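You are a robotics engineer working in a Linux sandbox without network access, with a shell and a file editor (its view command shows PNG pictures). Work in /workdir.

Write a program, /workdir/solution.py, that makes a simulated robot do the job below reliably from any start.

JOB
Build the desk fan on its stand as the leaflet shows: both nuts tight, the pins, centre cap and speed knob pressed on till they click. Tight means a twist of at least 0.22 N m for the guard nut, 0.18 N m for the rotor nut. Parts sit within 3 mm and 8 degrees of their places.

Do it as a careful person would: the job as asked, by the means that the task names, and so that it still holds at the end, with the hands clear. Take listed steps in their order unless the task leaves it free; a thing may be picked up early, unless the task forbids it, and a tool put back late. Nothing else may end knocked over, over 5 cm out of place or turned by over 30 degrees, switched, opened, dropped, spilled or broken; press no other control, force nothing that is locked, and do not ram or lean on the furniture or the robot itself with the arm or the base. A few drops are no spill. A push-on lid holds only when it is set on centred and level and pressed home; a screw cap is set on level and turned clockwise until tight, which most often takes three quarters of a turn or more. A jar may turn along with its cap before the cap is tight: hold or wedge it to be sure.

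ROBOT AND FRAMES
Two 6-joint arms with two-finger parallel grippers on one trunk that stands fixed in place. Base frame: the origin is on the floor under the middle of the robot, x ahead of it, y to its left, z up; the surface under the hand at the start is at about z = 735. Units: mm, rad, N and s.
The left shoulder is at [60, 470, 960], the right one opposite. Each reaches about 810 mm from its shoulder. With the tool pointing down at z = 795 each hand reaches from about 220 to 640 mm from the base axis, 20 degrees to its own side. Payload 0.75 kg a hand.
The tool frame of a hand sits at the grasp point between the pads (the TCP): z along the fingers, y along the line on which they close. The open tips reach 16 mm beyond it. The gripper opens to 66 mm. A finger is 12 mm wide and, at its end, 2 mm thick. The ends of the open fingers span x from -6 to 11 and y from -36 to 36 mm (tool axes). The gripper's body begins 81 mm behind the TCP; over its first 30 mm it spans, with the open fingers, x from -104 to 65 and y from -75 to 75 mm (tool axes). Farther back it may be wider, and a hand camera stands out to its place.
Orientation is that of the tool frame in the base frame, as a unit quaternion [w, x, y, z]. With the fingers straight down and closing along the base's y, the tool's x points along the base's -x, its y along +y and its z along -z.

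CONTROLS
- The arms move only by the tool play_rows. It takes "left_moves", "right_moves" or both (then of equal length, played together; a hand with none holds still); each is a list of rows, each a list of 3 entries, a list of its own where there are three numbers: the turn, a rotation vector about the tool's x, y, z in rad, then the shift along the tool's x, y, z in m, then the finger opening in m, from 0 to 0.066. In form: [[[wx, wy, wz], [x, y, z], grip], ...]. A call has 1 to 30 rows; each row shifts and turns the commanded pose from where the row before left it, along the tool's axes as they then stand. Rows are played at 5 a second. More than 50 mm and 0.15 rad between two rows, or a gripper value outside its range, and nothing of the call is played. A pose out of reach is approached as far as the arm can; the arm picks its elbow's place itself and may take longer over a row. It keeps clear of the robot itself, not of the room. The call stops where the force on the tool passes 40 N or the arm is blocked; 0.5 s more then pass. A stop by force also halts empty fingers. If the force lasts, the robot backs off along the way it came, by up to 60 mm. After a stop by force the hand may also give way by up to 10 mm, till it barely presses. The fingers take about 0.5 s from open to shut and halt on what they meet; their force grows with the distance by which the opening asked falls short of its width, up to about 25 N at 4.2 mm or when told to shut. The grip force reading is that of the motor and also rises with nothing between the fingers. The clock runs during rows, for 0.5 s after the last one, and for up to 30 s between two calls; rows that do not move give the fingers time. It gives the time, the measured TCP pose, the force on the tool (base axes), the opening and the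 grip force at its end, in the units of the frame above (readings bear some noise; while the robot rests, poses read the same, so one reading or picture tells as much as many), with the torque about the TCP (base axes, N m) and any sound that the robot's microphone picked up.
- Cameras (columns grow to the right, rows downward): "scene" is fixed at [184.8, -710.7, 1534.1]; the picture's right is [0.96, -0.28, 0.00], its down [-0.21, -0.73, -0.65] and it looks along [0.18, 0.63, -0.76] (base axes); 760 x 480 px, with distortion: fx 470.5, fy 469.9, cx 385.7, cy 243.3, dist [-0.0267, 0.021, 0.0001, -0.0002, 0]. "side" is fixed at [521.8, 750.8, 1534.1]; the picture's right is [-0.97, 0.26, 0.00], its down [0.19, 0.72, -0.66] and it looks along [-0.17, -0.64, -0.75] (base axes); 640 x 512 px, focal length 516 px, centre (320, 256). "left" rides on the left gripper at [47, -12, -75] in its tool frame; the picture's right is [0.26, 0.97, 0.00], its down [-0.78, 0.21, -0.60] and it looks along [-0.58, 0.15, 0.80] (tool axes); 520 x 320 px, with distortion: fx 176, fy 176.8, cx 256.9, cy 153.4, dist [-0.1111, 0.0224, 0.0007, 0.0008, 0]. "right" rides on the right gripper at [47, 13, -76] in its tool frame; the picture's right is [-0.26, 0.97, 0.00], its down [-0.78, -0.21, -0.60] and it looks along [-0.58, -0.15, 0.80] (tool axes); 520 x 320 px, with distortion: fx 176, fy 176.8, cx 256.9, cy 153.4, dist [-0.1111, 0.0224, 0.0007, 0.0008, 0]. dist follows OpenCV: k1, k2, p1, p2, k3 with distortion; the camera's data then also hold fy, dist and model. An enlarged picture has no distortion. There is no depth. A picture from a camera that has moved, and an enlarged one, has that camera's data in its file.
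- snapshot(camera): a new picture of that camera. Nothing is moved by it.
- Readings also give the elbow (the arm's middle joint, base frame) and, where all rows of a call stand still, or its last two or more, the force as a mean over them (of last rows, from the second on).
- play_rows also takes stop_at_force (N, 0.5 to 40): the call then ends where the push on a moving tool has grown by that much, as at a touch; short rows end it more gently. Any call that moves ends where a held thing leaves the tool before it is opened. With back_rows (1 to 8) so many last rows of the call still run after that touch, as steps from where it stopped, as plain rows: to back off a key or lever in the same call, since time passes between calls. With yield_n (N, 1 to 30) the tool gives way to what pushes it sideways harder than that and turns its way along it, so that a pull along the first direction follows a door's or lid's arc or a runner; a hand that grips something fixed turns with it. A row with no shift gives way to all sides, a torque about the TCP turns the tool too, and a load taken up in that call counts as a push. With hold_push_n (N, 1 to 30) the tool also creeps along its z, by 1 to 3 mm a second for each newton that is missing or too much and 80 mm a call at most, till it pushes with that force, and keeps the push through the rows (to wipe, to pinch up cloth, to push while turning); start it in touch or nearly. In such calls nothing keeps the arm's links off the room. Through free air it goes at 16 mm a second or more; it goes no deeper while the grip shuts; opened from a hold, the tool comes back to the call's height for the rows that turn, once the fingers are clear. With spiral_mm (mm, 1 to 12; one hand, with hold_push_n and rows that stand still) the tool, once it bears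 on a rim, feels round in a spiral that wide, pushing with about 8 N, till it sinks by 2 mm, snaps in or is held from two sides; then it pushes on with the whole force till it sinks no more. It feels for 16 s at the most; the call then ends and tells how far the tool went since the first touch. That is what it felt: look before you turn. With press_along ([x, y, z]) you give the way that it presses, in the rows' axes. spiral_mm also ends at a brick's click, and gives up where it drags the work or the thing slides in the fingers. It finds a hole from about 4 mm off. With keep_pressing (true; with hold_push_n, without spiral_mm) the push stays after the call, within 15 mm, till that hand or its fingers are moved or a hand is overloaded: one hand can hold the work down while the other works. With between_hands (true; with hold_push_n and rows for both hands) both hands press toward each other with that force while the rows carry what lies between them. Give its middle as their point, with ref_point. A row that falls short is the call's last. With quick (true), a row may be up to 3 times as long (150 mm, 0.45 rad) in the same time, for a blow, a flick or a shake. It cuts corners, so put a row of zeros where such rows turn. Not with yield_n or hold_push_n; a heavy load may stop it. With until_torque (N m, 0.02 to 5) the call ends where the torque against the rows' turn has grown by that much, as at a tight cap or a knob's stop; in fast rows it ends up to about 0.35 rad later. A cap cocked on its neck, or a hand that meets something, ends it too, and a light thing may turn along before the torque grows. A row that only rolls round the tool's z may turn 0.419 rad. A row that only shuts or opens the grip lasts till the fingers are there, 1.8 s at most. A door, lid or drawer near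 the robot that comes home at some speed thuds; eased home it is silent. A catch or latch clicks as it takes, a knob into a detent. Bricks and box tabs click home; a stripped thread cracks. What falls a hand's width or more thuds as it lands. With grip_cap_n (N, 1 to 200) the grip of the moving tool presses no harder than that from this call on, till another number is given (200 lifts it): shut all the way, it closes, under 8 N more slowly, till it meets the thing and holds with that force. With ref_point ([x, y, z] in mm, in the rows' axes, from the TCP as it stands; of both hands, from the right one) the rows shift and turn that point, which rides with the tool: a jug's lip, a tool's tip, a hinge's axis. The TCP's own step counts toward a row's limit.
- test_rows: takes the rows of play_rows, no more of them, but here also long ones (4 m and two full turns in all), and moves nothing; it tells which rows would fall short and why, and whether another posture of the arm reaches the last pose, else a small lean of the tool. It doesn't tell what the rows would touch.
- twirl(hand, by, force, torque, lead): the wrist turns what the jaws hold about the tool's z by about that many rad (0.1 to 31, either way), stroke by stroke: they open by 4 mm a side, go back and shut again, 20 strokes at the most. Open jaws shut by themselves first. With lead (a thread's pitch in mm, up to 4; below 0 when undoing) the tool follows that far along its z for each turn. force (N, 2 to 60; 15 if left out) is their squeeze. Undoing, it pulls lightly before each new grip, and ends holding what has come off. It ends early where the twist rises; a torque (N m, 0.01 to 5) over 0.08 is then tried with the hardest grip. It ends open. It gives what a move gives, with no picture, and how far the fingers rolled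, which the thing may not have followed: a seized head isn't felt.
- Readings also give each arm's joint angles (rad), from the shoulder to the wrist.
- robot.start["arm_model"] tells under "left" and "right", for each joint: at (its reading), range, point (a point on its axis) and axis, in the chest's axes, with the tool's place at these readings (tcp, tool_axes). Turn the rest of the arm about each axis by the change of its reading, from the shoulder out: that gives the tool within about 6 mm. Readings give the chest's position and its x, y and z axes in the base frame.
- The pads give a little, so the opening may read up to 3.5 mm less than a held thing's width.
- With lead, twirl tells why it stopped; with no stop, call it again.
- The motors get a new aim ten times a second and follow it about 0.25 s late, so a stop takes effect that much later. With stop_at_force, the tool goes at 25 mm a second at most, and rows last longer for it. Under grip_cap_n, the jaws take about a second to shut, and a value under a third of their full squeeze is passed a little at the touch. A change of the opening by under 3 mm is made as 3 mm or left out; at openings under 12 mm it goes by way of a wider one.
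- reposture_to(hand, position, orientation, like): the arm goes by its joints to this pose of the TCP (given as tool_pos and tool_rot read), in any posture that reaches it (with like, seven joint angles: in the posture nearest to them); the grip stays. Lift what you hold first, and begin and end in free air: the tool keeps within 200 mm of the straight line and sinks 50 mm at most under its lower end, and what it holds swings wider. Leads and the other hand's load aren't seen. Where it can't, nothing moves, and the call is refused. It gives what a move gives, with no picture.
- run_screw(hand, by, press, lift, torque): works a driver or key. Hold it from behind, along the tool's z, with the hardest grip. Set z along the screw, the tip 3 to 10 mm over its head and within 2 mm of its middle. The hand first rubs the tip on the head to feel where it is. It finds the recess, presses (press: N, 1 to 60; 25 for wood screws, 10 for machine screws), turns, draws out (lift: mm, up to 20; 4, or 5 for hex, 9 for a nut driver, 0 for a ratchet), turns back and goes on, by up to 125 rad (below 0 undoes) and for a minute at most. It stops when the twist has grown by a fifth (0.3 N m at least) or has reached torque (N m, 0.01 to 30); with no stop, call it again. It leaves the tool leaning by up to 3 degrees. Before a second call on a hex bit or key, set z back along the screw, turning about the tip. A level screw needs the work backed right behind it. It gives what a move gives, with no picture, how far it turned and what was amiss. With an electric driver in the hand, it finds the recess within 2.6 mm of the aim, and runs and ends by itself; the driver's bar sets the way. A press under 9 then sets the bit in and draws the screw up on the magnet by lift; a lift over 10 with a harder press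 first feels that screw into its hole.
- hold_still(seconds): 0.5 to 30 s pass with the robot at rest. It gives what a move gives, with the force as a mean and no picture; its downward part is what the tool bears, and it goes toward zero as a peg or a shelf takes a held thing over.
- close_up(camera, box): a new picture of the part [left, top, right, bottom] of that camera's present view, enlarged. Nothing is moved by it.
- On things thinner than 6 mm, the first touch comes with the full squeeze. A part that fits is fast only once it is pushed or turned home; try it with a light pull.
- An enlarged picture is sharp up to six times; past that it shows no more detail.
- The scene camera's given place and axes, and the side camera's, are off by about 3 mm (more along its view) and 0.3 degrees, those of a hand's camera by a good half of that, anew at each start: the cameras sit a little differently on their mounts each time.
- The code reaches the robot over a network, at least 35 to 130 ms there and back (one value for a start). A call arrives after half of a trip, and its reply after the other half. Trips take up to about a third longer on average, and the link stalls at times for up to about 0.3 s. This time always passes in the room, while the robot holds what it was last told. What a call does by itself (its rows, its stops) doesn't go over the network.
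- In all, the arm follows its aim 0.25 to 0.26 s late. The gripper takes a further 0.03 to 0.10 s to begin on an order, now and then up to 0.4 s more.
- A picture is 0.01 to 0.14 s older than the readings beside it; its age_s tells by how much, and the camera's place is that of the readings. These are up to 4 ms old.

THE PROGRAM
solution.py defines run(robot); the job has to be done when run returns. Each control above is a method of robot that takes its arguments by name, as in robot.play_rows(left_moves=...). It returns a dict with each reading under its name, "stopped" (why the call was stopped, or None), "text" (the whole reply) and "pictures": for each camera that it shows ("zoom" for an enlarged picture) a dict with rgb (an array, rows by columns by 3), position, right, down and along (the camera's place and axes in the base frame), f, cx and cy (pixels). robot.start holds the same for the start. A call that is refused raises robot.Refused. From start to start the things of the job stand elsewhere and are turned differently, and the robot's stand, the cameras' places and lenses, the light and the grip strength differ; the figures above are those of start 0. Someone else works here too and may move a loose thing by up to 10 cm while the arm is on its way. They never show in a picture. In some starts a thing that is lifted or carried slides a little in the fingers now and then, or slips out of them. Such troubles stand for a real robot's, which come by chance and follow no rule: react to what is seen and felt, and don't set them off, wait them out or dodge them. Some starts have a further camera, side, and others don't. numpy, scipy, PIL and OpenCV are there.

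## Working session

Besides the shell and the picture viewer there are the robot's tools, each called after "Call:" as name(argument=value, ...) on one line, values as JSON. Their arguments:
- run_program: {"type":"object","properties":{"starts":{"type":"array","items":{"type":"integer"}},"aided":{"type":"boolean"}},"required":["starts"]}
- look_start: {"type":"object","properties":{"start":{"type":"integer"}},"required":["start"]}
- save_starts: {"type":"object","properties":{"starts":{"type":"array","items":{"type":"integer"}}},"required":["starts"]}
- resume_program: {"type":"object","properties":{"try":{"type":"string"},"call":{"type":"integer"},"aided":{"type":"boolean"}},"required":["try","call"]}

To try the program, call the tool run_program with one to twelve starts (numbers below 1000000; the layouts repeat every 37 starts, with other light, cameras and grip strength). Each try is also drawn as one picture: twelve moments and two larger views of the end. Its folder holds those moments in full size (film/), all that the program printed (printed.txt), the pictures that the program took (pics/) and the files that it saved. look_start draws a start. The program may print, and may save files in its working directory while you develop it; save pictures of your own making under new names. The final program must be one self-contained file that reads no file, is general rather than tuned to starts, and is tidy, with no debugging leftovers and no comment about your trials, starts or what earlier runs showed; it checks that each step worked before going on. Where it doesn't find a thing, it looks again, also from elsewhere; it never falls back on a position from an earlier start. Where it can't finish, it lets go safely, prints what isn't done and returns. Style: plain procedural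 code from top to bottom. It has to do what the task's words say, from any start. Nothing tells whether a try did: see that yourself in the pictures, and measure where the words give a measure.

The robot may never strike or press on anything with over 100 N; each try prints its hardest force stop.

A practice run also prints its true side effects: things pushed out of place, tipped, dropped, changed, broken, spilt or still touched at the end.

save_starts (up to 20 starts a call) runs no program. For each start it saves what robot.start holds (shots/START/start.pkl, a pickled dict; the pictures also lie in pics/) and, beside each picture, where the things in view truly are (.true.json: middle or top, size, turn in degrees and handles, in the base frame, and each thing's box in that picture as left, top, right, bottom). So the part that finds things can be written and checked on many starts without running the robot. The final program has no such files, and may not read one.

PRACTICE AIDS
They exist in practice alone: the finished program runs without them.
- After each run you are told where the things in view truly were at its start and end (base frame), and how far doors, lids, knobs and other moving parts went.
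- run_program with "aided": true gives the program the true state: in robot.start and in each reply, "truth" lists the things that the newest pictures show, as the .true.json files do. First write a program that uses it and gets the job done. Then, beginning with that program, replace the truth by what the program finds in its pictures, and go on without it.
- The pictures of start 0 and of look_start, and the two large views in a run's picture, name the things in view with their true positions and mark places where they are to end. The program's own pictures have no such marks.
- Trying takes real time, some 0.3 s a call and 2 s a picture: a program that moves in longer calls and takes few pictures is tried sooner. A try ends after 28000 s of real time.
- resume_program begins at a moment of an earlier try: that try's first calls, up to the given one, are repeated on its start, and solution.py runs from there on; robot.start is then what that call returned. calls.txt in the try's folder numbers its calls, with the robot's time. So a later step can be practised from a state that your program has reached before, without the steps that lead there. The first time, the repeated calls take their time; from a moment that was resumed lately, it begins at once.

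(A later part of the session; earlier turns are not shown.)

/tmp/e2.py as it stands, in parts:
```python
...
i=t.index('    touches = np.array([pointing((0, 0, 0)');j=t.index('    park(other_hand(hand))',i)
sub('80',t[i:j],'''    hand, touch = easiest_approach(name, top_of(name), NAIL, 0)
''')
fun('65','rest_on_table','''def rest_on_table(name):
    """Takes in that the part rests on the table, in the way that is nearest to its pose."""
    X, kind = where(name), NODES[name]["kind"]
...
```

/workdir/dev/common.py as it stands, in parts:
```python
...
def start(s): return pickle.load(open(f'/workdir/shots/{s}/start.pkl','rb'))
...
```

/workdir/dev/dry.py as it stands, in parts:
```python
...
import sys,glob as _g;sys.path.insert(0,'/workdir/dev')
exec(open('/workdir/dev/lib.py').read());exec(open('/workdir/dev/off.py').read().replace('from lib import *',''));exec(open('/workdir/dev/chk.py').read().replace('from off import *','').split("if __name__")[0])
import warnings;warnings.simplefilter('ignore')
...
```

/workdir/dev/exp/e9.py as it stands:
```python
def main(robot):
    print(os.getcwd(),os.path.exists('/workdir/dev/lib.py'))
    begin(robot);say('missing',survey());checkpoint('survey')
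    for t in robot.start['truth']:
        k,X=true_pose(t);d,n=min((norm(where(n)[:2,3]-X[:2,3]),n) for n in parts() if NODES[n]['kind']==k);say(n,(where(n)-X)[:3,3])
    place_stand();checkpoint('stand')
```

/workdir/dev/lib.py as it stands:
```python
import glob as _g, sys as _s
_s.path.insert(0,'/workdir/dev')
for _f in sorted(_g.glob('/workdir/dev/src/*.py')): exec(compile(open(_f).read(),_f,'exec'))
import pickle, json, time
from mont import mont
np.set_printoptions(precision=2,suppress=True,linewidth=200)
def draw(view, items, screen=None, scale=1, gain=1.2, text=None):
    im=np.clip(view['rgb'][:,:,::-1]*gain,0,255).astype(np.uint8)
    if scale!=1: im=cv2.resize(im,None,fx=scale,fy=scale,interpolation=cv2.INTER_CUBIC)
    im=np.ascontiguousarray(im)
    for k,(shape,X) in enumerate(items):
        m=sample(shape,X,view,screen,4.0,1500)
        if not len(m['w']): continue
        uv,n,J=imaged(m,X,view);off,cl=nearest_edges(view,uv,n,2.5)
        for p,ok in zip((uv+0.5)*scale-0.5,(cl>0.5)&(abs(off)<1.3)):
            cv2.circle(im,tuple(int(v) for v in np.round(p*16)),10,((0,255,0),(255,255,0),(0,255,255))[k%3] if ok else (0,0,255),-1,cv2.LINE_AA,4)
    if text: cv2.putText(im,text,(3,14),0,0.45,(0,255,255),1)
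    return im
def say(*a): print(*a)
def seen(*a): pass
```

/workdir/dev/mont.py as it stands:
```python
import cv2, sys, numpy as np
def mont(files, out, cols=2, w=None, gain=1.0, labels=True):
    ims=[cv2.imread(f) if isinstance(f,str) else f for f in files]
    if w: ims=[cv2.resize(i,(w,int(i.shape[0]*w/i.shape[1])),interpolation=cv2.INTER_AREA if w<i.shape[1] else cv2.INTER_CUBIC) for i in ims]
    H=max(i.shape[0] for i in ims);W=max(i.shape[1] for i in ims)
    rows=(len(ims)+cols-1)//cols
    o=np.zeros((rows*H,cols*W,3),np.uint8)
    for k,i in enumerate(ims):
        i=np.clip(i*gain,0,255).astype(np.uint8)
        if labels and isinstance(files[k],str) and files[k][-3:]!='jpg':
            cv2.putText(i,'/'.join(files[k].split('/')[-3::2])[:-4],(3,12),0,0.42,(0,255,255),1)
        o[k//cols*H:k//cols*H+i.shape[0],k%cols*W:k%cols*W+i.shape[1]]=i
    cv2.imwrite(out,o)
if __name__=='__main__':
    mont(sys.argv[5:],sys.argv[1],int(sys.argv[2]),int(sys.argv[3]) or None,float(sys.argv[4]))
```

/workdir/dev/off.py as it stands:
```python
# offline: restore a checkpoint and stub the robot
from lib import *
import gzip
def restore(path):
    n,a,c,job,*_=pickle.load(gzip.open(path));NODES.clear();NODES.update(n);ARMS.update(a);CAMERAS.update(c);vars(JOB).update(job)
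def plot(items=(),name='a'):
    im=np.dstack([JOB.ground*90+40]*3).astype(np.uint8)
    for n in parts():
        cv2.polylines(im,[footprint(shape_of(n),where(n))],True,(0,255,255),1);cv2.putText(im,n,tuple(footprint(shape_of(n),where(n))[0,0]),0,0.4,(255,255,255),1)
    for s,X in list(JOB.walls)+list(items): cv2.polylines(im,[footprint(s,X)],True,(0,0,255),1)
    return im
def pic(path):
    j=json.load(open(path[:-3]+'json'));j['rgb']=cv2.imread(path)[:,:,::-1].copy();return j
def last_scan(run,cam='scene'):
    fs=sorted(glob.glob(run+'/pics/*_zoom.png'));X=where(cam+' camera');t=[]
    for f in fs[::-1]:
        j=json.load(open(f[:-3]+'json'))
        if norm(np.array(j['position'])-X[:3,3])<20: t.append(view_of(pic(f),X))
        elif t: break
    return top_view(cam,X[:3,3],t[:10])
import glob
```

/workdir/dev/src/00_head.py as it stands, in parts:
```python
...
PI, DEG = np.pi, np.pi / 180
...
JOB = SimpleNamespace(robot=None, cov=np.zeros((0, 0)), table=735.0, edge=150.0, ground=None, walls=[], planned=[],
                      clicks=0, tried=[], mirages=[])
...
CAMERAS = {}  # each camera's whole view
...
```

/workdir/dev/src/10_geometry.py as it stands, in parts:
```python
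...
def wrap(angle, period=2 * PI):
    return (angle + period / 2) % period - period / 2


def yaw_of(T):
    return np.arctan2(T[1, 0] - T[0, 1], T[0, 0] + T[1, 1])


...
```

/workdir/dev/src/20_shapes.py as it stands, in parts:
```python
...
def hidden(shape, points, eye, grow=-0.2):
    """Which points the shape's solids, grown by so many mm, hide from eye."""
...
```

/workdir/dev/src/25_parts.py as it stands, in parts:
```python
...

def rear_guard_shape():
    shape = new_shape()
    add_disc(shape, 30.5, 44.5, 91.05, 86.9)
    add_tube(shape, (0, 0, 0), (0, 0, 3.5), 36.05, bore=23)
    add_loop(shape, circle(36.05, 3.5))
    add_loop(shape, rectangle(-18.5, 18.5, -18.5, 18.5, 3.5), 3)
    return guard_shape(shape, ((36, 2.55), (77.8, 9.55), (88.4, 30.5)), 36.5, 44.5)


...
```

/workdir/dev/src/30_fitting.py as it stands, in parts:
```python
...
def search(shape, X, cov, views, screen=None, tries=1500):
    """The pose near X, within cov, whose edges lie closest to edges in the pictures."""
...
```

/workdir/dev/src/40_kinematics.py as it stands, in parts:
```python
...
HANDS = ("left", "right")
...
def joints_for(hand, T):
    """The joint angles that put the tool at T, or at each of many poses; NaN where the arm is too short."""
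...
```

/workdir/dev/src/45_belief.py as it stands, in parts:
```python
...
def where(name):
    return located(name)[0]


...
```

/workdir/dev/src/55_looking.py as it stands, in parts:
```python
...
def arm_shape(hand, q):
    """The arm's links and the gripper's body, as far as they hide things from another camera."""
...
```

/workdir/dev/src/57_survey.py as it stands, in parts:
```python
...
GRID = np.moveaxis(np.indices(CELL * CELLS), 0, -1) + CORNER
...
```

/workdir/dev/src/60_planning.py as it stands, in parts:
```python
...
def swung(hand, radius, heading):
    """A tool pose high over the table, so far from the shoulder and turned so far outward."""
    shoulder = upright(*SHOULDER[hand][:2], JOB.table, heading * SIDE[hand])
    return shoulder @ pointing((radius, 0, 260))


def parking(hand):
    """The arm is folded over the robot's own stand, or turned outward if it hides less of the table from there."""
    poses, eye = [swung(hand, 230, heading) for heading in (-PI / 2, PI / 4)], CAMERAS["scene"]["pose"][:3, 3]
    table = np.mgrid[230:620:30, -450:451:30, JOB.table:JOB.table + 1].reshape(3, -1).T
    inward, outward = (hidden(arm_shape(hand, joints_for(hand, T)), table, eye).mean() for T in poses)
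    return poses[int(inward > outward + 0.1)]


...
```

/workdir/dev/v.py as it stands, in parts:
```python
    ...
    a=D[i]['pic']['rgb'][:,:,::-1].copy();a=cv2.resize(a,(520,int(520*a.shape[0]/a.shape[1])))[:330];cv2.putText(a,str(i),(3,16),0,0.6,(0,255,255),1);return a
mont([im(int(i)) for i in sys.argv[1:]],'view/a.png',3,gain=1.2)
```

```bash
cd /workdir; head -20 runs/053_start35/calls.txt | cut -c1-200; export OMP_NUM_THREADS=1; python - <<'E'
exec(open('/workdir/dev/lib.py').read());exec(open('/workdir/dev/off.py').read().replace('from lib import *',''))
for ck in ('survey','stand','knob'):
    restore(f'runs/053_start35/ck_{ck}.pkl.gz')
    for hand in HANDS:
        poses, eye = [swung(hand, 230, heading) for heading in (-PI / 2, PI / 4)], CAMERAS["scene"]["pose"][:3, 3]
        table = np.mgrid[230:620:30, -450:451:30, JOB.table:JOB.table + 1].reshape(3, -1).T
        print(ck,hand,[hidden(arm_shape(hand, joints_for(hand, T)), table, eye).mean() for T in poses],eye,JOB.table,where(hand)[:3,3],parking(hand)[:3,3])
E
ls runs/053_start35/film; cat dev/src/00_head.py; sed -n 1,200p dev/src/45_belief.py
```

```text
1 0.1 s close_up
2 0.4 s close_up
3 3.5 s play_rows
4 8.1 s play_rows
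5 8.2 s close_up
6 8.2 s close_up
7 8.3 s close_up
8 8.4 s close_up
9 8.4 s close_up
10 8.5 s close_up
11 8.6 s close_up
12 8.6 s close_up
13 8.7 s close_up
14 8.7 s close_up
15 16.3 s close_up
16 16.4 s close_up
17 16.5 s close_up
18 16.5 s close_up
19 16.6 s close_up
20 16.7 s close_up
survey left [np.float64(0.0), np.float64(0.0)] [-602.3 -979.9 1931.5] 735.0 [ 62.7  239.16 996.54] [ 60. 240. 995.]
survey right [np.float64(0.5459057071960298), np.float64(0.34739454094292804)] [-602.3 -979.9 1931.5] 735.0 [ 225.77 -631.79  991.97] [ 222.63 -632.63  995.  ]
stand left [np.float64(0.0), np.float64(0.0)] [-602.3 -979.9 1931.5] 735.0 [ 58.65 241.54 997.  ] [ 60. 240. 995.]
stand right [np.float64(0.5459057071960298), np.float64(0.34739454094292804)] [-602.3 -979.9 1931.5] 735.0 [ 476.03 -161.98  942.07] [ 222.63 -632.63  995.  ]
knob left [np.float64(0.0), np.float64(0.0)] [-602.3 -979.9 1931.5] 735.0 [ 59.43 244.38 994.99] [ 60. 240. 995.]
knob right [np.float64(0.5459057071960298), np.float64(0.34739454094292804)] [-602.3 -979.9 1931.5] 735.0 [ 372.86 -126.46  808.32] [ 222.63 -632.63  995.  ]
00_0s.png
01_52s.png
02_109s.png
03_180s.png
04_286s.png
05_440s.png
06_607s.png
07_785s.png
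08_968s.png
09_1192s.png
10_1466s.png
11_1787s.png
"""Builds the desk fan as its leaflet shows."""
import itertools
from types import SimpleNamespace

import cv2
import numpy as np
from numpy.linalg import norm
from scipy.linalg import block_diag
from scipy.spatial import ConvexHull
from scipy.spatial.transform import Rotation

PI, DEG = np.pi, np.pi / 180
EDGE_NOISE = 1.0  # px
JOB = SimpleNamespace(robot=None, cov=np.zeros((0, 0)), table=735.0, edge=150.0, ground=None, walls=[], planned=[],
                      clicks=0, tried=[], mirages=[])
ARMS = {}  # each hand's readings and what it was last told
CAMERAS = {}  # each camera's whole view
NODES = {}  # all that has a pose: the hands, the cameras and the parts


class Trouble(Exception):
    """A step did not go as planned."""


# ---------------------------------------------------------------- where everything is: one Kalman filter
# Each node has a pose in its parent's frame (None is the room). A hand hangs on its arm's six unknown joint
# offsets, a hand camera and a held part on the hand, and a mounted part on the stand.

SLACK = spread(0.8, 0.2)  # what the joint offsets leave unexplained
SLACK_FADES = 0.7  # rad of joint travel


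def add_node(name, parent, pose, cov, **more):
    NODES[name] = {"parent": parent, "pose": pose, "slot": slice(len(JOB.cov), len(JOB.cov) + 6), **more}
    JOB.cov = block_diag(JOB.cov, cov)


def put_node(name, parent, pose, cov):
    """Forgets what was known of the node and begins anew."""
    node = NODES[name]
    node.update(parent=parent, pose=pose)
    JOB.cov[node["slot"]], JOB.cov[:, node["slot"]] = 0, 0
    JOB.cov[node["slot"], node["slot"]] = cov


def located(name):
    """A node's pose in the room, and how the filter's state nudges it."""
    if name is None:
        return np.eye(4), np.zeros((6, len(JOB.cov)))
    node = NODES[name]
    outer, A = located(node["parent"])
    if "hand" in node:
        q = ARMS[node["hand"]]["q"] + node["pose"]
        A[:, node["slot"]] = jacobian(node["hand"], q)
        return tool_at(node["hand"], q), A
    X = outer @ node["pose"]
    A = lever(X[:3, 3] - outer[:3, 3]) @ A
    A[:, node["slot"]] += block_diag(outer[:3, :3], outer[:3, :3])
    return X, A


def where(name):
    return located(name)[0]


def relative(name, other):
    """A node's pose in the room, and how the state nudges it against the other node."""
    (X, A), (Y, B) = located(name), located(other)
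    return X, A - lever(X[:3, 3] - Y[:3, 3]) @ B


def learn(A, info, pull):
    """Takes in a measurement of the nudge A @ state, given as its information and information times value."""
    gain = JOB.cov @ A.T @ np.linalg.inv(np.eye(6) + info @ A @ JOB.cov @ A.T)
    step = gain @ pull
    JOB.cov = JOB.cov - gain @ info @ A @ JOB.cov
    JOB.cov = (JOB.cov + JOB.cov.T) / 2
    for node in NODES.values():
        part = step[node["slot"]]
        node["pose"] = node["pose"] + part if "hand" in node else nudged(node["pose"], part)


def pin_down(name, other, pose, cov):
    """Takes in that a node stands at pose in the other's frame, within cov in that frame's axes."""
    (X, A), Y = relative(name, other), where(other)
    info = np.linalg.inv(turned(cov, Y[:3, :3]))
    learn(A, info, info @ gap(X, Y @ pose))


def hang(name, parent):
    """From now on the node rides with this parent."""
    (X, A), Y, slot = relative(name, parent), where(parent), NODES[name]["slot"]
    F = np.eye(len(JOB.cov))
    F[slot] = block_diag(Y[:3, :3].T, Y[:3, :3].T) @ A
    JOB.cov = F @ JOB.cov @ F.T
    NODES[name].update(parent=parent, pose=inv(Y) @ X)


def loosen(name, cov):
    """The node may have moved by cov, in its parent's axes."""
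    JOB.cov[NODES[name]["slot"], NODES[name]["slot"]] += cov


def take_readings(reply):
    JOB.clicks += any(line.startswith("heard") and "snap" in line for line in reply["text"].split("\n"))
    for hand, arm in ARMS.items():
        q, rough = joints_for(hand, read_pose(reply, hand)), read_joints(reply, hand)
        q = q if abs(q - rough).max() < 0.05 else rough
        keep, node = np.exp(-norm((q - arm["q"]) * [1, 1, 1, 1, 1, 0.5]) / SLACK_FADES), NODES[hand]
        node["pose"] = nudged(np.eye(4), keep * gap(np.eye(4), node["pose"]))
        JOB.cov[node["slot"]] *= keep
        JOB.cov[:, node["slot"]] *= keep
        loosen(hand, (1 - keep ** 2) * SLACK)
        twist = read_pose(reply, hand)[:3, 2] @ reply[hand + "_torque"]
        arm.update(q=q, width=reply[hand + "_grip_width"], twist=twist)
        arm["force"] = np.array(reply[hand + "_force"])  # dev


def begin(robot):
    JOB.robot = robot
    for hand in HANDS:
        T = read_pose(robot.start, hand)
        q = joints_for(hand, T)
        ARMS[hand] = {"q": q, "aim": q + SAG, "side": np.zeros(6), "opening": 66.0}
        at_tips = jacobian(hand, joints_for(hand, pointing((400, 150 * SIDE[hand], JOB.table + 100))))[:3] / 6
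        offsets = np.linalg.inv(np.diag((np.array([2, 2, 2.5, 3, 3, 3]) * DEG) ** -2) + at_tips.T @ at_tips)
        add_node(hand + " arm", None, np.zeros(6), offsets, hand=hand)
        add_node(hand, hand + " arm", np.eye(4), SLACK)
    for name, picture in robot.start["pictures"].items():
        CAMERAS[name] = view_of(picture)
        if name in HANDS:
            mount = inv(read_pose(robot.start, name)) @ CAMERAS[name]["pose"]
            add_node(name + " camera", name, mount, spread(1.8, 0.2))
        else:
            add_node(name + " camera", None, CAMERAS[name]["pose"], spread(4, 0.3))
    take_readings(robot.start)
```

```bash
cd /workdir; export OMP_NUM_THREADS=1; ls runs/*/ck_survey.pkl.gz | wc -l; python - <<'E'
exec(open('/workdir/dev/lib.py').read());exec(open('/workdir/dev/off.py').read().replace('from lib import *',''))
import re
L={}
for f in sorted(glob.glob('runs/*/ck_survey.pkl.gz')):
    s=int(re.search(r'start(\d+)',f).group(1)); L[s%37]=f
for k in sorted(L):
    restore(L[k]); eye=CAMERAS["scene"]["pose"][:3, 3]
    out=[]
    for hand in HANDS:
        poses= [swung(hand, 230, heading) for heading in (-PI / 2, PI / 4, PI/2, 0.75*PI)]
        table = np.mgrid[230:620:30, -450:451:30, JOB.table:JOB.table + 1].reshape(3, -1).T
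        out.append(np.array([hidden(arm_shape(hand, joints_for(hand, T)), table, eye).mean() for T in poses]))
    print(k,L[k][5:-17],eye.round(),*out, 'side' in CAMERAS)
E
```

```text
145
0 047_start74 [ 159. -790. 1415.] [0. 0. 0. 0.] [0.   0.38 0.   0.  ] True
1 049_start186 [ 244. -717. 1492.] [0. 0. 0. 0.] [0.   0.02 0.   0.  ] True
2 049_start187 [ 356. -560. 1622.] [0. 0. 0. 0.] [0. 0. 0. 0.] True
3 047_start77 [ 110. -788. 1424.] [0. 0. 0. 0.] [0.   0.56 0.   0.02] True
4 049_start189 [ 217. -659. 1486.] [0. 0. 0. 0.] [0. 0. 0. 0.] True
5 047_start116 [ 474. -596. 1619.] [0. 0. 0. 0.] [0. 0. 0. 0.] True
6 048_start6 [ 331.  774. 1559.] [0.   0.01 0.   0.  ] [0. 0. 0. 0.] True
7 049_start192 [  115. -1191.  1621.] [0. 0. 0. 0.] [0.  0.4 0.  0. ] True
8 048_start8 [ 869. -506. 1622.] [0. 0. 0. 0.] [0. 0. 0. 0.] True
9 049_start194 [ 694. -858. 1895.] [0. 0. 0. 0.] [0. 0. 0. 0.] True
10 049_start195 [ 239. -914. 1446.] [0. 0. 0. 0.] [0.   0.21 0.   0.  ] True
11 049_start11 [ 250.  894. 1415.] [0.   0.21 0.   0.  ] [0. 0. 0. 0.] True
12 048_start12 [-135. -697. 1956.] [0. 0. 0. 0.] [0.1  0.08 0.06 0.08] True
13 049_start198 [ -39. 1177. 1641.] [0.1  0.61 0.13 0.14] [0. 0. 0. 0.] True
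14 049_start199 [-172.  532. 2009.] [0.08 0.03 0.05 0.08] [0. 0. 0. 0.] True
15 049_start200 [ 273.  961. 1462.] [0.   0.14 0.   0.  ] [0. 0. 0. 0.] True
16 049_start201 [ 119.  864. 1460.] [0.   0.51 0.   0.  ] [0. 0. 0. 0.] True
17 047_start17 [-252. -592. 1905.] [0. 0. 0. 0.] [0.23 0.11 0.14 0.14] True
18 049_start203 [ 163. -722. 1453.] [0. 0. 0. 0.] [0.   0.15 0.   0.  ] True
19 047_start93 [ 577. -500. 1631.] [0. 0. 0. 0.] [0. 0. 0. 0.] True
20 050_start20 [ -82. -631. 1988.] [0. 0. 0. 0.] [0.01 0.02 0.01 0.05] True
21 050_start21 [ -19. -721. 2023.] [0. 0. 0. 0.] [0.   0.02 0.   0.02] True
22 050_start22 [ 794.  533. 1566.] [0. 0. 0. 0.] [0. 0. 0. 0.] True
23 050_start23 [ 821.  330. 1718.] [0. 0. 0. 0.] [0. 0. 0. 0.] True
24 053_start123456 [ 211. -744. 1401.] [0. 0. 0. 0.] [0.   0.16 0.   0.  ] True
25 050_start25 [ 127.  960. 1393.] [0.   0.85 0.   0.  ] [0. 0. 0. 0.] True
26 050_start26 [ 118.  -63. 1819.] [0. 0. 0. 0.] [0. 0. 0. 0.] True
27 050_start27 [ 779. -729. 1912.] [0. 0. 0. 0.] [0. 0. 0. 0.] True
28 050_start28 [ 799. -771. 1465.] [0. 0. 0. 0.] [0. 0. 0. 0.] True
29 053_start4321 [ 819. -656. 1592.] [0. 0. 0. 0.] [0. 0. 0. 0.] True
30 050_start30 [ 690. -667. 1586.] [0. 0. 0. 0.] [0. 0. 0. 0.] True
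31 050_start31 [ 715.  414. 1668.] [0. 0. 0. 0.] [0. 0. 0. 0.] True
35 053_start35 [-602. -980. 1932.] [0. 0. 0. 0.] [0.55 0.35 0.41 0.25] True
```

```bash
cd /workdir; export OMP_NUM_THREADS=1; python - <<'E'
exec(open('/workdir/dev/lib.py').read());exec(open('/workdir/dev/off.py').read().replace('from lib import *',''))
restore('runs/053_start35/ck_survey.pkl.gz')
a=plot()
eye=CAMERAS["scene"]["pose"][:3, 3]
pts=np.c_[GRID[::5,::5].reshape(-1,2),np.full(GRID[::5,::5,0].size,JOB.table)]
ims=[a]
for h in (-PI/2,PI/4):
    H=hidden(arm_shape('right', joints_for('right', swung('right',230,h))), pts, eye).reshape(GRID[::5,::5,0].shape)
    b=a.copy(); H=cv2.resize(np.uint8(H),a.shape[1::-1],interpolation=cv2.INTER_NEAREST)>0; b[H]=b[H]//2+np.uint8([100,0,0]); ims.append(b)
im=np.concatenate([i[::-1,::-1][150:] for i in ims],0)
cv2.imwrite('view/a.png',cv2.resize(im,None,fx=0.8,fy=0.8))
print(JOB.edge)
E
```

```text
244
```

View /workdir/view/a.png

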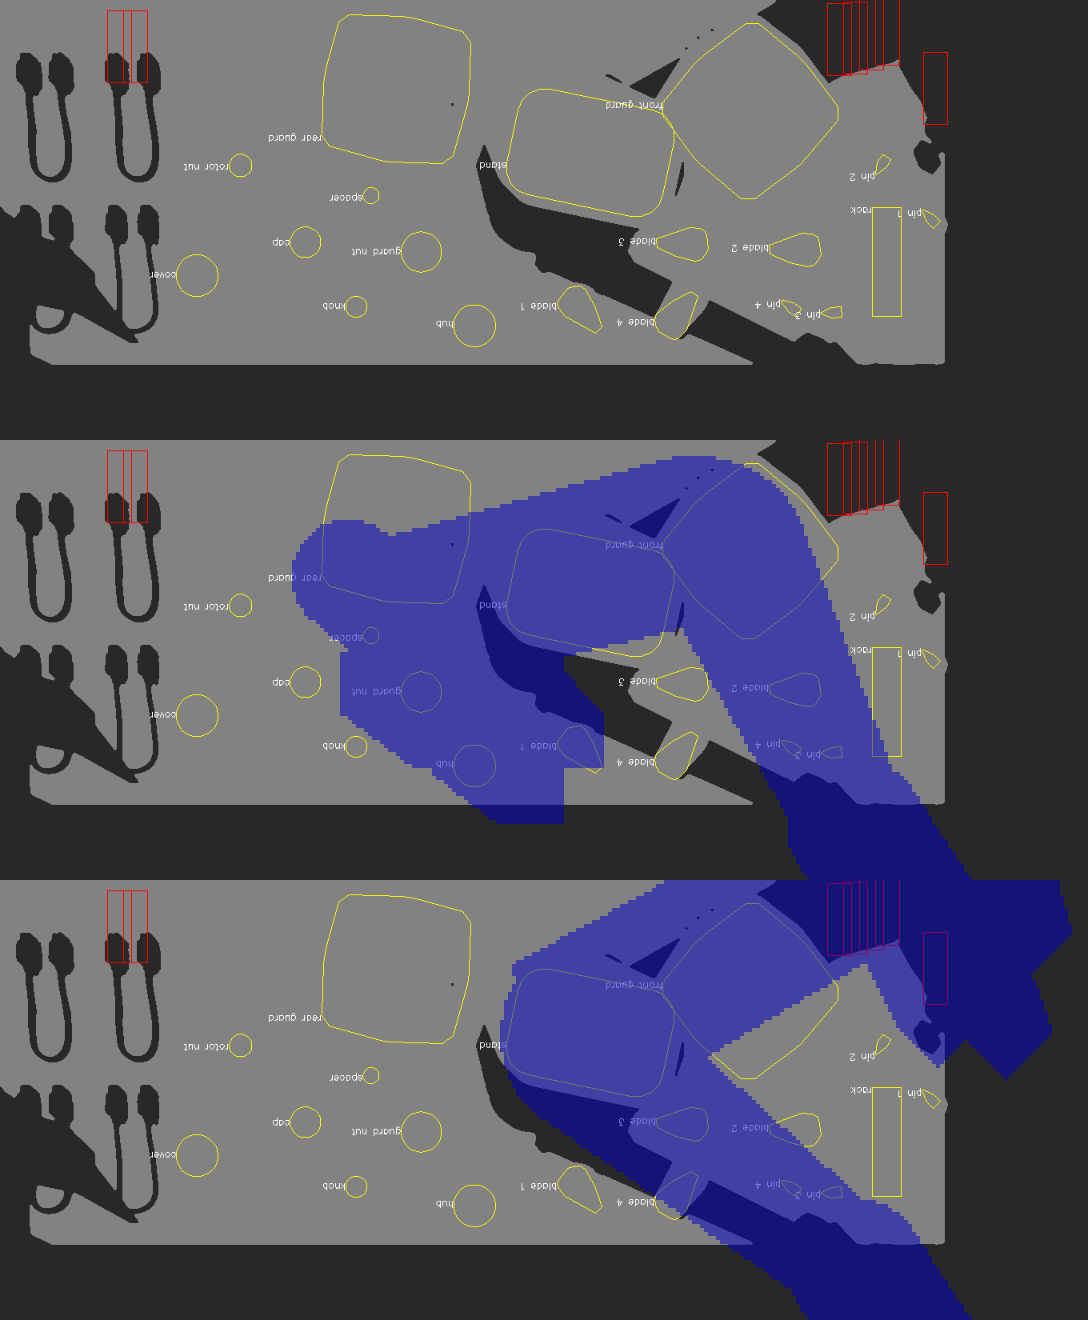

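```bash
cd /workdir; grep -E "=====|NUT|stroke|twist|TROUBLE|SITE" runs/053_start4321/log.txt | sed -n '/guard nut/,/spacer/p;/rotor nut/,/front guard/p' | cut -c1-200; python - <<'E'
import re
L=open('/workdir/runs/052_start4321/calls.txt').read().split('\n')
print(len(L)); print(L[-3:])
E
```

```text
 418.7 c417 ===== guard nut
 460.4 c464 stroke 8.2 2.84 48.8
 467.6 c477 NUT guard nut rel [  0.01  -0.11 105.99] [ 0.   0.2 -0. ] stand rel [329.56 -22.48 735.13] [ -0.   -0.1 103.2]
 480.6 c483 stroke 7.7 2.83 46.7
 487.9 c496 NUT guard nut rel [  0.08  -0.11 104.6 ] [-0.   0.2 -0. ] stand rel [329.72 -22.66 735.13] [ -0.   -0.1 103.3]
 500.6 c501 stroke 6.3 2.84 45.1
 507.8 c514 NUT guard nut rel [  0.02  -0.15 103.38] [-0.   0.2 -0. ] stand rel [329.72 -22.47 735.14] [ -0.   -0.1 103.3]
 520.6 c520 stroke 5.1 2.84 46.1
 527.8 c533 NUT guard nut rel [ -0.01  -0.15 102.1 ] [-0.   0.3 -0. ] stand rel [330.55 -21.66 735.14] [ -0.   -0.1 102.8]
 544.2 c544 stroke 3.8 2.84 48.5
 551.4 c557 NUT guard nut rel [  0.05  -0.15 100.78] [-0.2  0.1 -0. ] stand rel [330.54 -21.53 735.14] [ -0.   -0.1 102.7]
 562.5 c562 stroke 2.5 2.85 48.6
 569.8 c575 NUT guard nut rel [ 0.02 -0.1  99.5 ] [-0.1  0.3 -0. ] stand rel [330.29 -21.01 735.15] [ -0.   -0.1 102.6]
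 586.6 c580 stroke 1.2 2.15 46.1
 593.3 c593 NUT guard nut rel [ 0.04 -0.15 98.46] [-0.2  0.2 -0. ] stand rel [329.99 -20.3  735.15] [ -0.   -0.1 102.4]
 608.4 c599 twist 0.07 5.2
 609.5 c600 twist 0.26 5.1
 610.7 c601 twist 0.31 5.0
 611.8 c602 twist 0.4 4.9
 613.0 c603 twist 0.47 4.8
 617.4 c615 ===== spacer
 947.9 c1088 ===== rotor nut
 985.4 c1134 stroke 9.6 2.85 26.4
 992.5 c1147 NUT rotor nut rel [  0.17  -0.13 160.68] [ 0.1 -0.   0. ] stand rel [329.68 -21.07 735.17] [ -0.1  -0.1 102. ]
1004.7 c1152 stroke 6.9 2.84 25.9
1012.0 c1165 NUT rotor nut rel [  0.05  -0.24 159.54] [-0.1 -0.  -0. ] stand rel [329.95 -20.96 735.17] [ -0.1  -0.1 101.9]
1024.3 c1170 stroke 5.7 2.84 26.6
1031.1 c1183 NUT rotor nut rel [  0.23  -0.15 158.39] [-0.  -0.2  0. ] stand rel [330.   -20.98 735.17] [ -0.1  -0.1 101.9]
1044.4 c1190 stroke 4.6 2.84 26.9
1051.2 c1203 NUT rotor nut rel [  0.16  -0.12 157.41] [-0.1 -0.  -0. ] stand rel [329.27 -19.68 735.17] [ -0.1  -0.1 101.2]
1064.8 c1210 stroke 3.6 2.84 26.6
1072.3 c1223 NUT rotor nut rel [  0.15  -0.11 156.12] [ 0.  0. -0.] stand rel [328.36 -17.49 735.17] [ -0.1  -0.1 100. ]
1086.0 c1230 stroke 2.3 2.84 25.6
1093.0 c1243 NUT rotor nut rel [  0.08  -0.14 155.03] [-0.  0.  0.] stand rel [328.   -16.51 735.17] [-0.1 -0.1 99.7]
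1111.5 c1248 stroke 1.2 2.14 26.2
1118.6 c1261 NUT rotor nut rel [  0.13  -0.07 154.2 ] [ 0.1 -0.1 -0. ] stand rel [328.4  -13.54 735.17] [-0.1 -0.1 98.1]
1134.2 c1269 twist 0.15 7.0
1135.3 c1270 twist 0.16 7.0
1136.5 c1271 twist 0.11 7.0
1137.7 c1272 twist 0.18 7.0
1138.8 c1273 twist 0.18 7.0
1140.0 c1274 twist 0.19 7.0
1141.1 c1275 twist 0.21 7.0
1142.3 c1276 twist 0.23 6.9
1143.4 c1277 twist 0.24 6.9
1144.6 c1278 twist 0.25 6.9
1145.7 c1279 twist 0.23 6.9
1146.9 c1280 twist 0.29 6.9
1148.1 c1281 twist 0.28 6.9
1149.2 c1282 twist 0.34 6.9
1150.4 c1283 twist 0.34 6.9
1154.5 c1295 ===== front guard
1616
['1614 1441.6 s play_rows', '1615 1444.4 s play_rows', '']
```

View /workdir/runs/052_start4321/film.png

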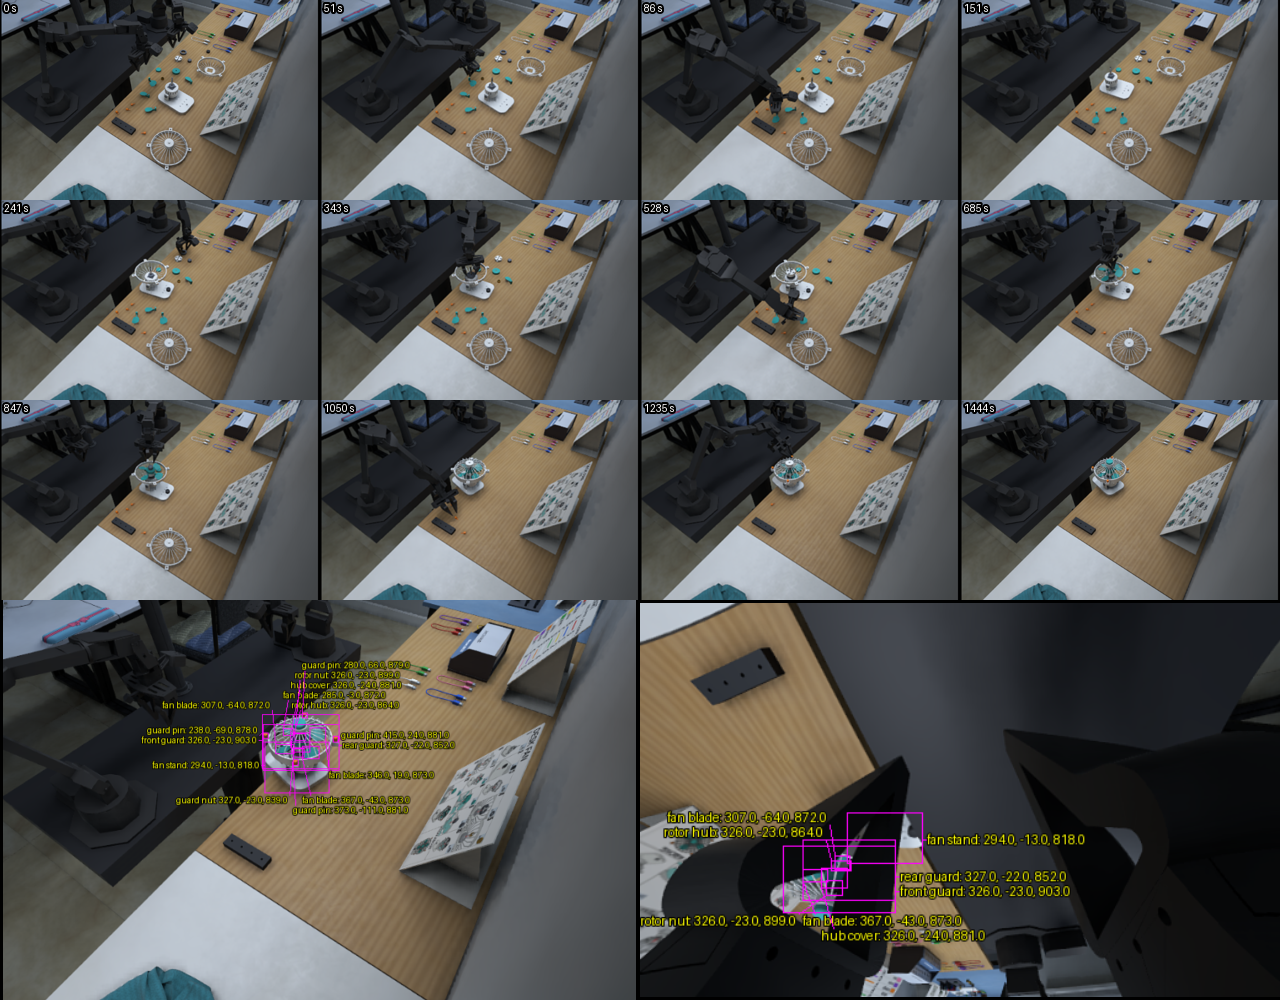

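```bash
cd /workdir; python - <<'E'
L=[l.split() for l in open('/workdir/runs/052_start4321/calls.txt') if l.strip()]
out=[];last=0;cu=0
for l in L:
    t=float(l[1])
    if 740<t<1010:
        if l[3]=='close_up': cu+=1
        else:
            out.append((f'[{cu}c]' if cu else '')+f'{l[0]}:{t-last:.1f}'); cu=0
    last=t
print(' '.join(out))
E
grep -h "stroke" runs/0[45]*/log.txt | awk '{print $4, $5}' | sort -n | awk '{k=int($1*2)/2; n[k]++; if ($2<2.1) s[k]++} END {for (k in n) print k, n[k], s[k]+0}' | sort -n
```

```text
907:1.9 908:1.2 909:1.7 910:1.2 911:1.5 912:1.4 913:1.3 914:1.2 [9c]924:7.7 [1c]926:1.4 [1c]928:1.3 929:1.5 930:1.6 [1c]932:3.4 [10c]943:1.3 [10c]954:1.5 [3c]958:1.0 959:0.7 960:2.0 [3c]964:1.1 965:2.4 966:0.9 967:1.4 968:1.1 969:3.4 [9c]979:1.3 980:1.3 981:0.8 982:0.8 983:1.3 984:1.0 985:3.9 986:1.2 987:1.4 988:1.1 989:3.4 [9c]999:1.3 1000:1.3 1001:0.8 1002:1.3 1003:1.0 1004:4.0 1005:0.9 1006:1.4 1007:1.2 1008:3.4 [9c]1018:1.3 1019:1.3 1020:1.4 1021:1.0 1022:4.0 1023:1.0 1024:1.3 1025:1.2 1026:3.3 [9c]1036:1.5 1037:1.4 1038:1.3 1039:1.0 1040:4.0 1041:1.1 1042:1.4 1043:1.1 1044:3.4 [9c]1054:1.3 1055:1.5 1056:1.5 1057:1.0 1058:3.9 1059:1.0 1060:1.3 1061:1.2 1062:3.3 [9c]1072:1.4 1073:1.3 1074:1.4 1075:9.3 1076:4.6 1077:1.1 1078:1.4 1079:1.2 1080:3.1 [9c]1090:1.2 1091:1.4 1092:0.8 1093:1.3 1094:11.8 1095:6.1 1096:1.5 1097:1.2 1098:1.1 1099:1.2 1100:1.1 1101:1.2 1102:1.2 1103:1.7 1104:1.4 1105:1.1 [13c]1119:3.8 1120:5.0 [1c]1122:1.4 [1c]1124:1.5 1125:0.8 1126:1.5 1127:1.6 [1c]1129:5.5 [10c]1140:1.3 [10c]1151:1.5 [3c]1155:0.9 1156:1.7 [3c]1160:0.9 1161:0.7 1162:0.8 1163:0.8 1164:0.7 1165:0.8 1166:1.1 1167:1.4 1168:1.1
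0 32 32
0.5 11 3
1 92 0
1.5 17 0
2 238 182
2.5 63 5
3 30 0
3.5 73 0
4 26 0
4.5 48 0
5 63 0
5.5 48 0
6 48 0
6.5 75 0
7 33 0
7.5 71 0
8 51 0
8.5 10 0
9 2 0
9.5 4 0
10 2 0
10.5 1 0
```

```bash
cd /workdir; export OMP_NUM_THREADS=1; python - <<'E'
exec(open('/workdir/dev/lib.py').read());exec(open('/workdir/dev/off.py').read().replace('from lib import *',''))
import os
for a,b in (('rear_guard','guard_nut'),('cover','rotor_nut')):
    R=[]
    for d in sorted(glob.glob('runs/04[3-9]*')+glob.glob('runs/05*')):
        if os.path.exists(f'{d}/ck_{a}.pkl.gz') and os.path.exists(f'{d}/ck_{b}.pkl.gz'):
            restore(f'{d}/ck_{a}.pkl.gz');A=where('stand');restore(f'{d}/ck_{b}.pkl.gz');B=where('stand')
            R.append((round(wrap(yaw_of(B)-yaw_of(A))/DEG),round(norm((B-A)[:2,3])),d[5:]))
    print(b,sorted(R)[:12],sorted(R)[-4:],len(R),np.median([r[0] for r in R]))
E
```

```text
guard_nut [(-11, 15, '047_start11'), (-9, 7, '045_start46'), (-9, 7, '050_start21'), (-8, 13, '049_start189'), (-7, 9, '043_start5'), (-7, 9, '047_start16'), (-7, 10, '050_start22'), (-7, 11, '047_start49'), (-7, 16, '050_start27'), (-7, 17, '045_start11'), (-6, 6, '049_start200'), (-6, 9, '043_start10')] [(0, 3, '045_start17'), (1, 3, '047_start17'), (1, 8, '043_start202'), (2, 3, '049_start194')] 59 -4.0
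rotor_nut [(-82, 5, '050_start29'), (-5, 10, '053_start4321'), (-4, 4, '050_start30'), (-4, 8, '050_start27'), (-4, 9, '047_start77'), (-4, 9, '049_start195'), (-3, 3, '043_start14'), (-3, 4, '047_start49'), (-2, 1, '045_start15'), (-2, 3, '045_start8'), (-2, 4, '049_start199'), (-2, 4, '050_start28')] [(1, 2, '043_start151'), (1, 2, '045_start91'), (1, 3, '047_start74'), (2, 1, '045_start86')] 55 -1.0
```

```bash
cd /workdir; sed -n '/===== rotor nut/,/===== front guard/p' runs/050_start29/log.txt | grep -v " see " | cut -c1-220; sed -n '/===== rotor nut/,/===== front guard/p' runs/050_start29/log.txt | tail -50 | grep " see " | cut -c1-200;  grep -n "screw_on" -A22 dev/src_028/85* | head -60
```

```text
 968.9 c995 ===== rotor nut
 968.9 c995 PLAN rotor nut left cost 2.57 True [322. -36. 889.] tilt [0. 0.]
 987.3 c1004 grip rotor nut 26.6 [-1.38  0.76 -0.64]
1005.7 c1034 lined up False rotor nut rel [  0.33   0.75 172.33] [  0.7  -0.3 150.1]
1007.8 c1035 pushed rotor nut rel [  0.25  -0.2  160.8 ] [ -0.4   0.  149.9]
1007.8 c1038 load rotor nut rel [ -0.14  -0.03 160.79] [ -0.3  -0.1 149.6] [0.14 6.99 0.24]
1012.1 c1040 stroke 7.0 2.84 26.6
1019.4 c1053 NUT rotor nut rel [ -0.07  -0.01 160.57] [-0. -0.  0.] stand rel [321.91 -36.77 735.11] [ -0.1   0.  178.2]
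1028.0 c1057 regrip [-0.08 -0.87 -1.37] 26.3
1033.2 c1059 stroke 6.8 2.84 26.3
1040.7 c1072 NUT rotor nut rel [ -0.14  -0.03 159.49] [-0.  0. -0.] stand rel [321.57 -35.72 735.11] [ -0.1   0.  162.6]
1056.5 c1084 regrip [ 0.48 -0.91 -1.32] 26.6
1061.6 c1086 stroke 5.7 2.84 26.6
1068.9 c1099 NUT rotor nut rel [ -0.02  -0.02 158.41] [-0.  -0.1  0. ] stand rel [320.24 -34.89 735.11] [ -0.1   0.  162.2]
1076.6 c1102 regrip [-0.01 -0.06  0.13] 27.0
1081.7 c1104 stroke 4.6 2.84 27.0
1089.0 c1117 NUT rotor nut rel [ -0.11  -0.05 157.27] [-0.1  0.1 -0. ] stand rel [319.61 -34.74 735.11] [ -0.1   0.  161.9]
1100.2 c1124 regrip [-0.46  0.23 -0.47] 26.6
1105.3 c1126 stroke 3.5 2.84 26.6
1112.6 c1139 NUT rotor nut rel [ -0.02  -0.01 156.04] [ 0.1 -0.1  0. ] stand rel [319.43 -34.44 735.11] [ -0.1   0.  161.7]
1122.2 c1144 regrip [-0.52  1.05 -0.91] 26.3
1127.3 c1146 stroke 2.2 2.85 26.3
1134.8 c1159 NUT rotor nut rel [ -0.16   0.02 154.86] [-0.1  0.2  0. ] stand rel [319.43 -35.53 735.11] [ -0.1   0.  161.7]
1142.4 c1162 regrip [-0.01 -0.37  0.92] 26.6
1157.0 c1164 stroke 1.1 2.14 26.3
1164.4 c1172 SEARCH stand scene old m0.44 n718 best m0.87 n710 [-0.98  2.74 -0.72] lean 0
1164.4 c1181 NUT rotor nut rel [ -0.07   0.04 154.37] [ 0.1  0.  -0.1] stand rel [318.72 -33.33 735.  ] [-0.  -0.  96.4]
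1176.9 c1184 regrip [-0.06 -0.88  2.15] 27.0
1184.6 c1185   < play_rows stopped in row 27 (left hand): the torque grew by the amount asked; the commanded pose is now the measured one []
1187.7 c1187 twist 0.15 4.8
1189.2 c1188 twist 0.17 4.8
1190.4 c1189 twist 0.16 4.6
1191.7 c1190 twist 0.13 4.5
1192.9 c1191 twist 0.15 4.5
1194.2 c1192 twist 0.22 4.4
1195.5 c1193 twist 0.21 4.4
1196.7 c1194 twist 0.22 4.3
1198.0 c1195 twist 0.24 4.3
1199.2 c1196 twist 0.24 4.3
1200.5 c1197 twist 0.27 4.2
1201.8 c1198 twist 0.25 4.1
1203.0 c1199 twist 0.25 4.1
1204.3 c1200 twist 0.26 3.8
1205.6 c1201 twist 0.31 3.8
1206.8 c1202 twist 0.3 3.8
1211.6 c1214 DONE rotor nut rel [  0.16  -0.11 153.71] [   0.7   -0.9 -171.7] [ 0.2  -0.09  0.77] [True, True, True]
1211.6 c1214 CHECKPOINT rotor nut real 2106
1211.6 c1214 ===== front guard
1134.8 c1158   see 639 side rear guard m0.94 n641 s1  [-0.9  1.1  1.4] [ 0.1  0.  -0. ]
1134.8 c1159   see 640 side rotor nut m0.98 n48 s0  [-2.1  2.4  3.2] [ 0.1 -0.1 -1. ]
1164.4 c1169   see 641 left stand m0.35 n76 s14 BAD [-1.6  4.3  0.4] [ 0.1  0.  18. ]
1164.4 c1170   see 642 scene stand m0.18 n332 s2 BAD [-0.9 -0.9  1.3] [-0.  -0.  -0.4]
1164.4 c1171   see 643 side stand m0.48 n153 s2 BAD [ 3.  -0.4 -0.8] [-0.1  0.  24.9]
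1164.4 c1172   see 644 scene stand m0.87 n710 s0  [-1.   2.7 -0.7] [  0.1  -0.1 -65.4]
1164.4 c1173   see 645 left stand m0.90 n108 s1  [-0.4  0.6 -0.4] [0.2 0.1 0. ]
1164.4 c1174   see 646 scene stand m0.84 n343 s1  [-0.5  0.9 -1.6] [ 0.1 -0.1  0. ]
1164.4 c1175   see 647 side stand m0.80 n150 s1  [ 0.7 -0.7 -1.1] [-0.1 -0.  -0. ]
1164.4 c1176   see 648 left rear guard m0.89 n661 s2  [-0.2  0.4 -0.2] [-0.1 -0.  -0.2]
1164.4 c1177   see 649 left rotor nut m0.87 n114 s2  [-0.1  0.1 -1.3] [ 0.   0.3 -7.8]
1164.4 c1178   see 650 scene rear guard m0.93 n742 s1  [ 0.2 -0.5  0.5] [-0.1 -0.1 -0. ]
1164.4 c1179   see 651 scene rotor nut m0.89 n66 s0  [-0.4  0.7 -0.8] [-0.1  0.1 -0.1]
1164.4 c1180   see 652 side rear guard m0.93 n714 s1  [-0.   0.1  0.3] [-0.  -0.1 -0. ]
1164.4 c1181   see 653 side rotor nut m0.99 n44 s0  [-1.3  1.6  2.2] [-0.1 -0.1  0.6]
1211.6 c1206   see 654 scene stand m0.79 n348 s1  [-1.1  2.2 -1.8] [ 0.1 -0.  -0.3]
1211.6 c1207   see 655 side stand m0.78 n156 s1  [ 0.7 -0.6 -1.2] [-0.1 -0.  -0.1]
1211.6 c1208   see 656 left stand m0.77 n123 s1  [ 0.3 -0.1 -0.3] [-0.2 -0.2 -0.1]
1211.6 c1209   see 657 scene rear guard m0.91 n735 s1  [ 0.2 -0.4  0.5] [-0.1 -0.1 -0.1]
1211.6 c1210   see 658 side rear guard m0.93 n706 s1  [-0.1  0.2  0.4] [-0.  -0.1 -0.1]
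1211.6 c1211   see 659 left rear guard m0.90 n659 s0  [ 0.1 -0.   0. ] [ 0.1 -0.   0.1]
1211.6 c1212   see 660 left rotor nut m0.90 n81 s0  [-0.   0.1  1.9] [ 0.8 -0.2  1. ]
1211.6 c1213   see 661 scene rotor nut m0.90 n66 s1  [ 0.1 -0.5 -0.2] [-0.3  0.3 -1.1]
1211.6 c1214   see 662 side rotor nut m1.00 n43 s1  [-0.4  0.4  1.1] [-0.2  0.   0.5]
59:def screw_on(name):
60-    seat, force = upright(z=SEATS[name]), 11
61-    if name in mounted():
62-        way = plan(name, where(name)[None], 20, True, relay=np.inf)
63-        hand = way["hand"]
64-        grasp(name, way)
65-    else:
66-        hand, seat = bring(name)
67-        enter(hand, name, seat, FITS[name][1])
68-    for _ in range(20):
69-        step, torque = (0.1, 0.1) if height_of(name) < SEATS[name] + 2.2 else (0.35, 0.2)
70-        push_to(hand, raised(where(hand), -2.5))
71-        stopped = roll(hand, STROKE - rolled(hand), step, until_torque=torque)
72-        say("stroke", round(rolled(hand), 2), stopped)  # dev
73-        regrip(hand, name)
74-        if stopped and height_of(name) < SEATS[name] + 1.2:
75-            if tighten(hand, name, force):
76-                return release(hand, name, seat)
77-            force = min(force + 3, 20)
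78-            regrip(hand, name)
79-    raise Trouble(f"the {name} does not get tight")
80-
81-
```

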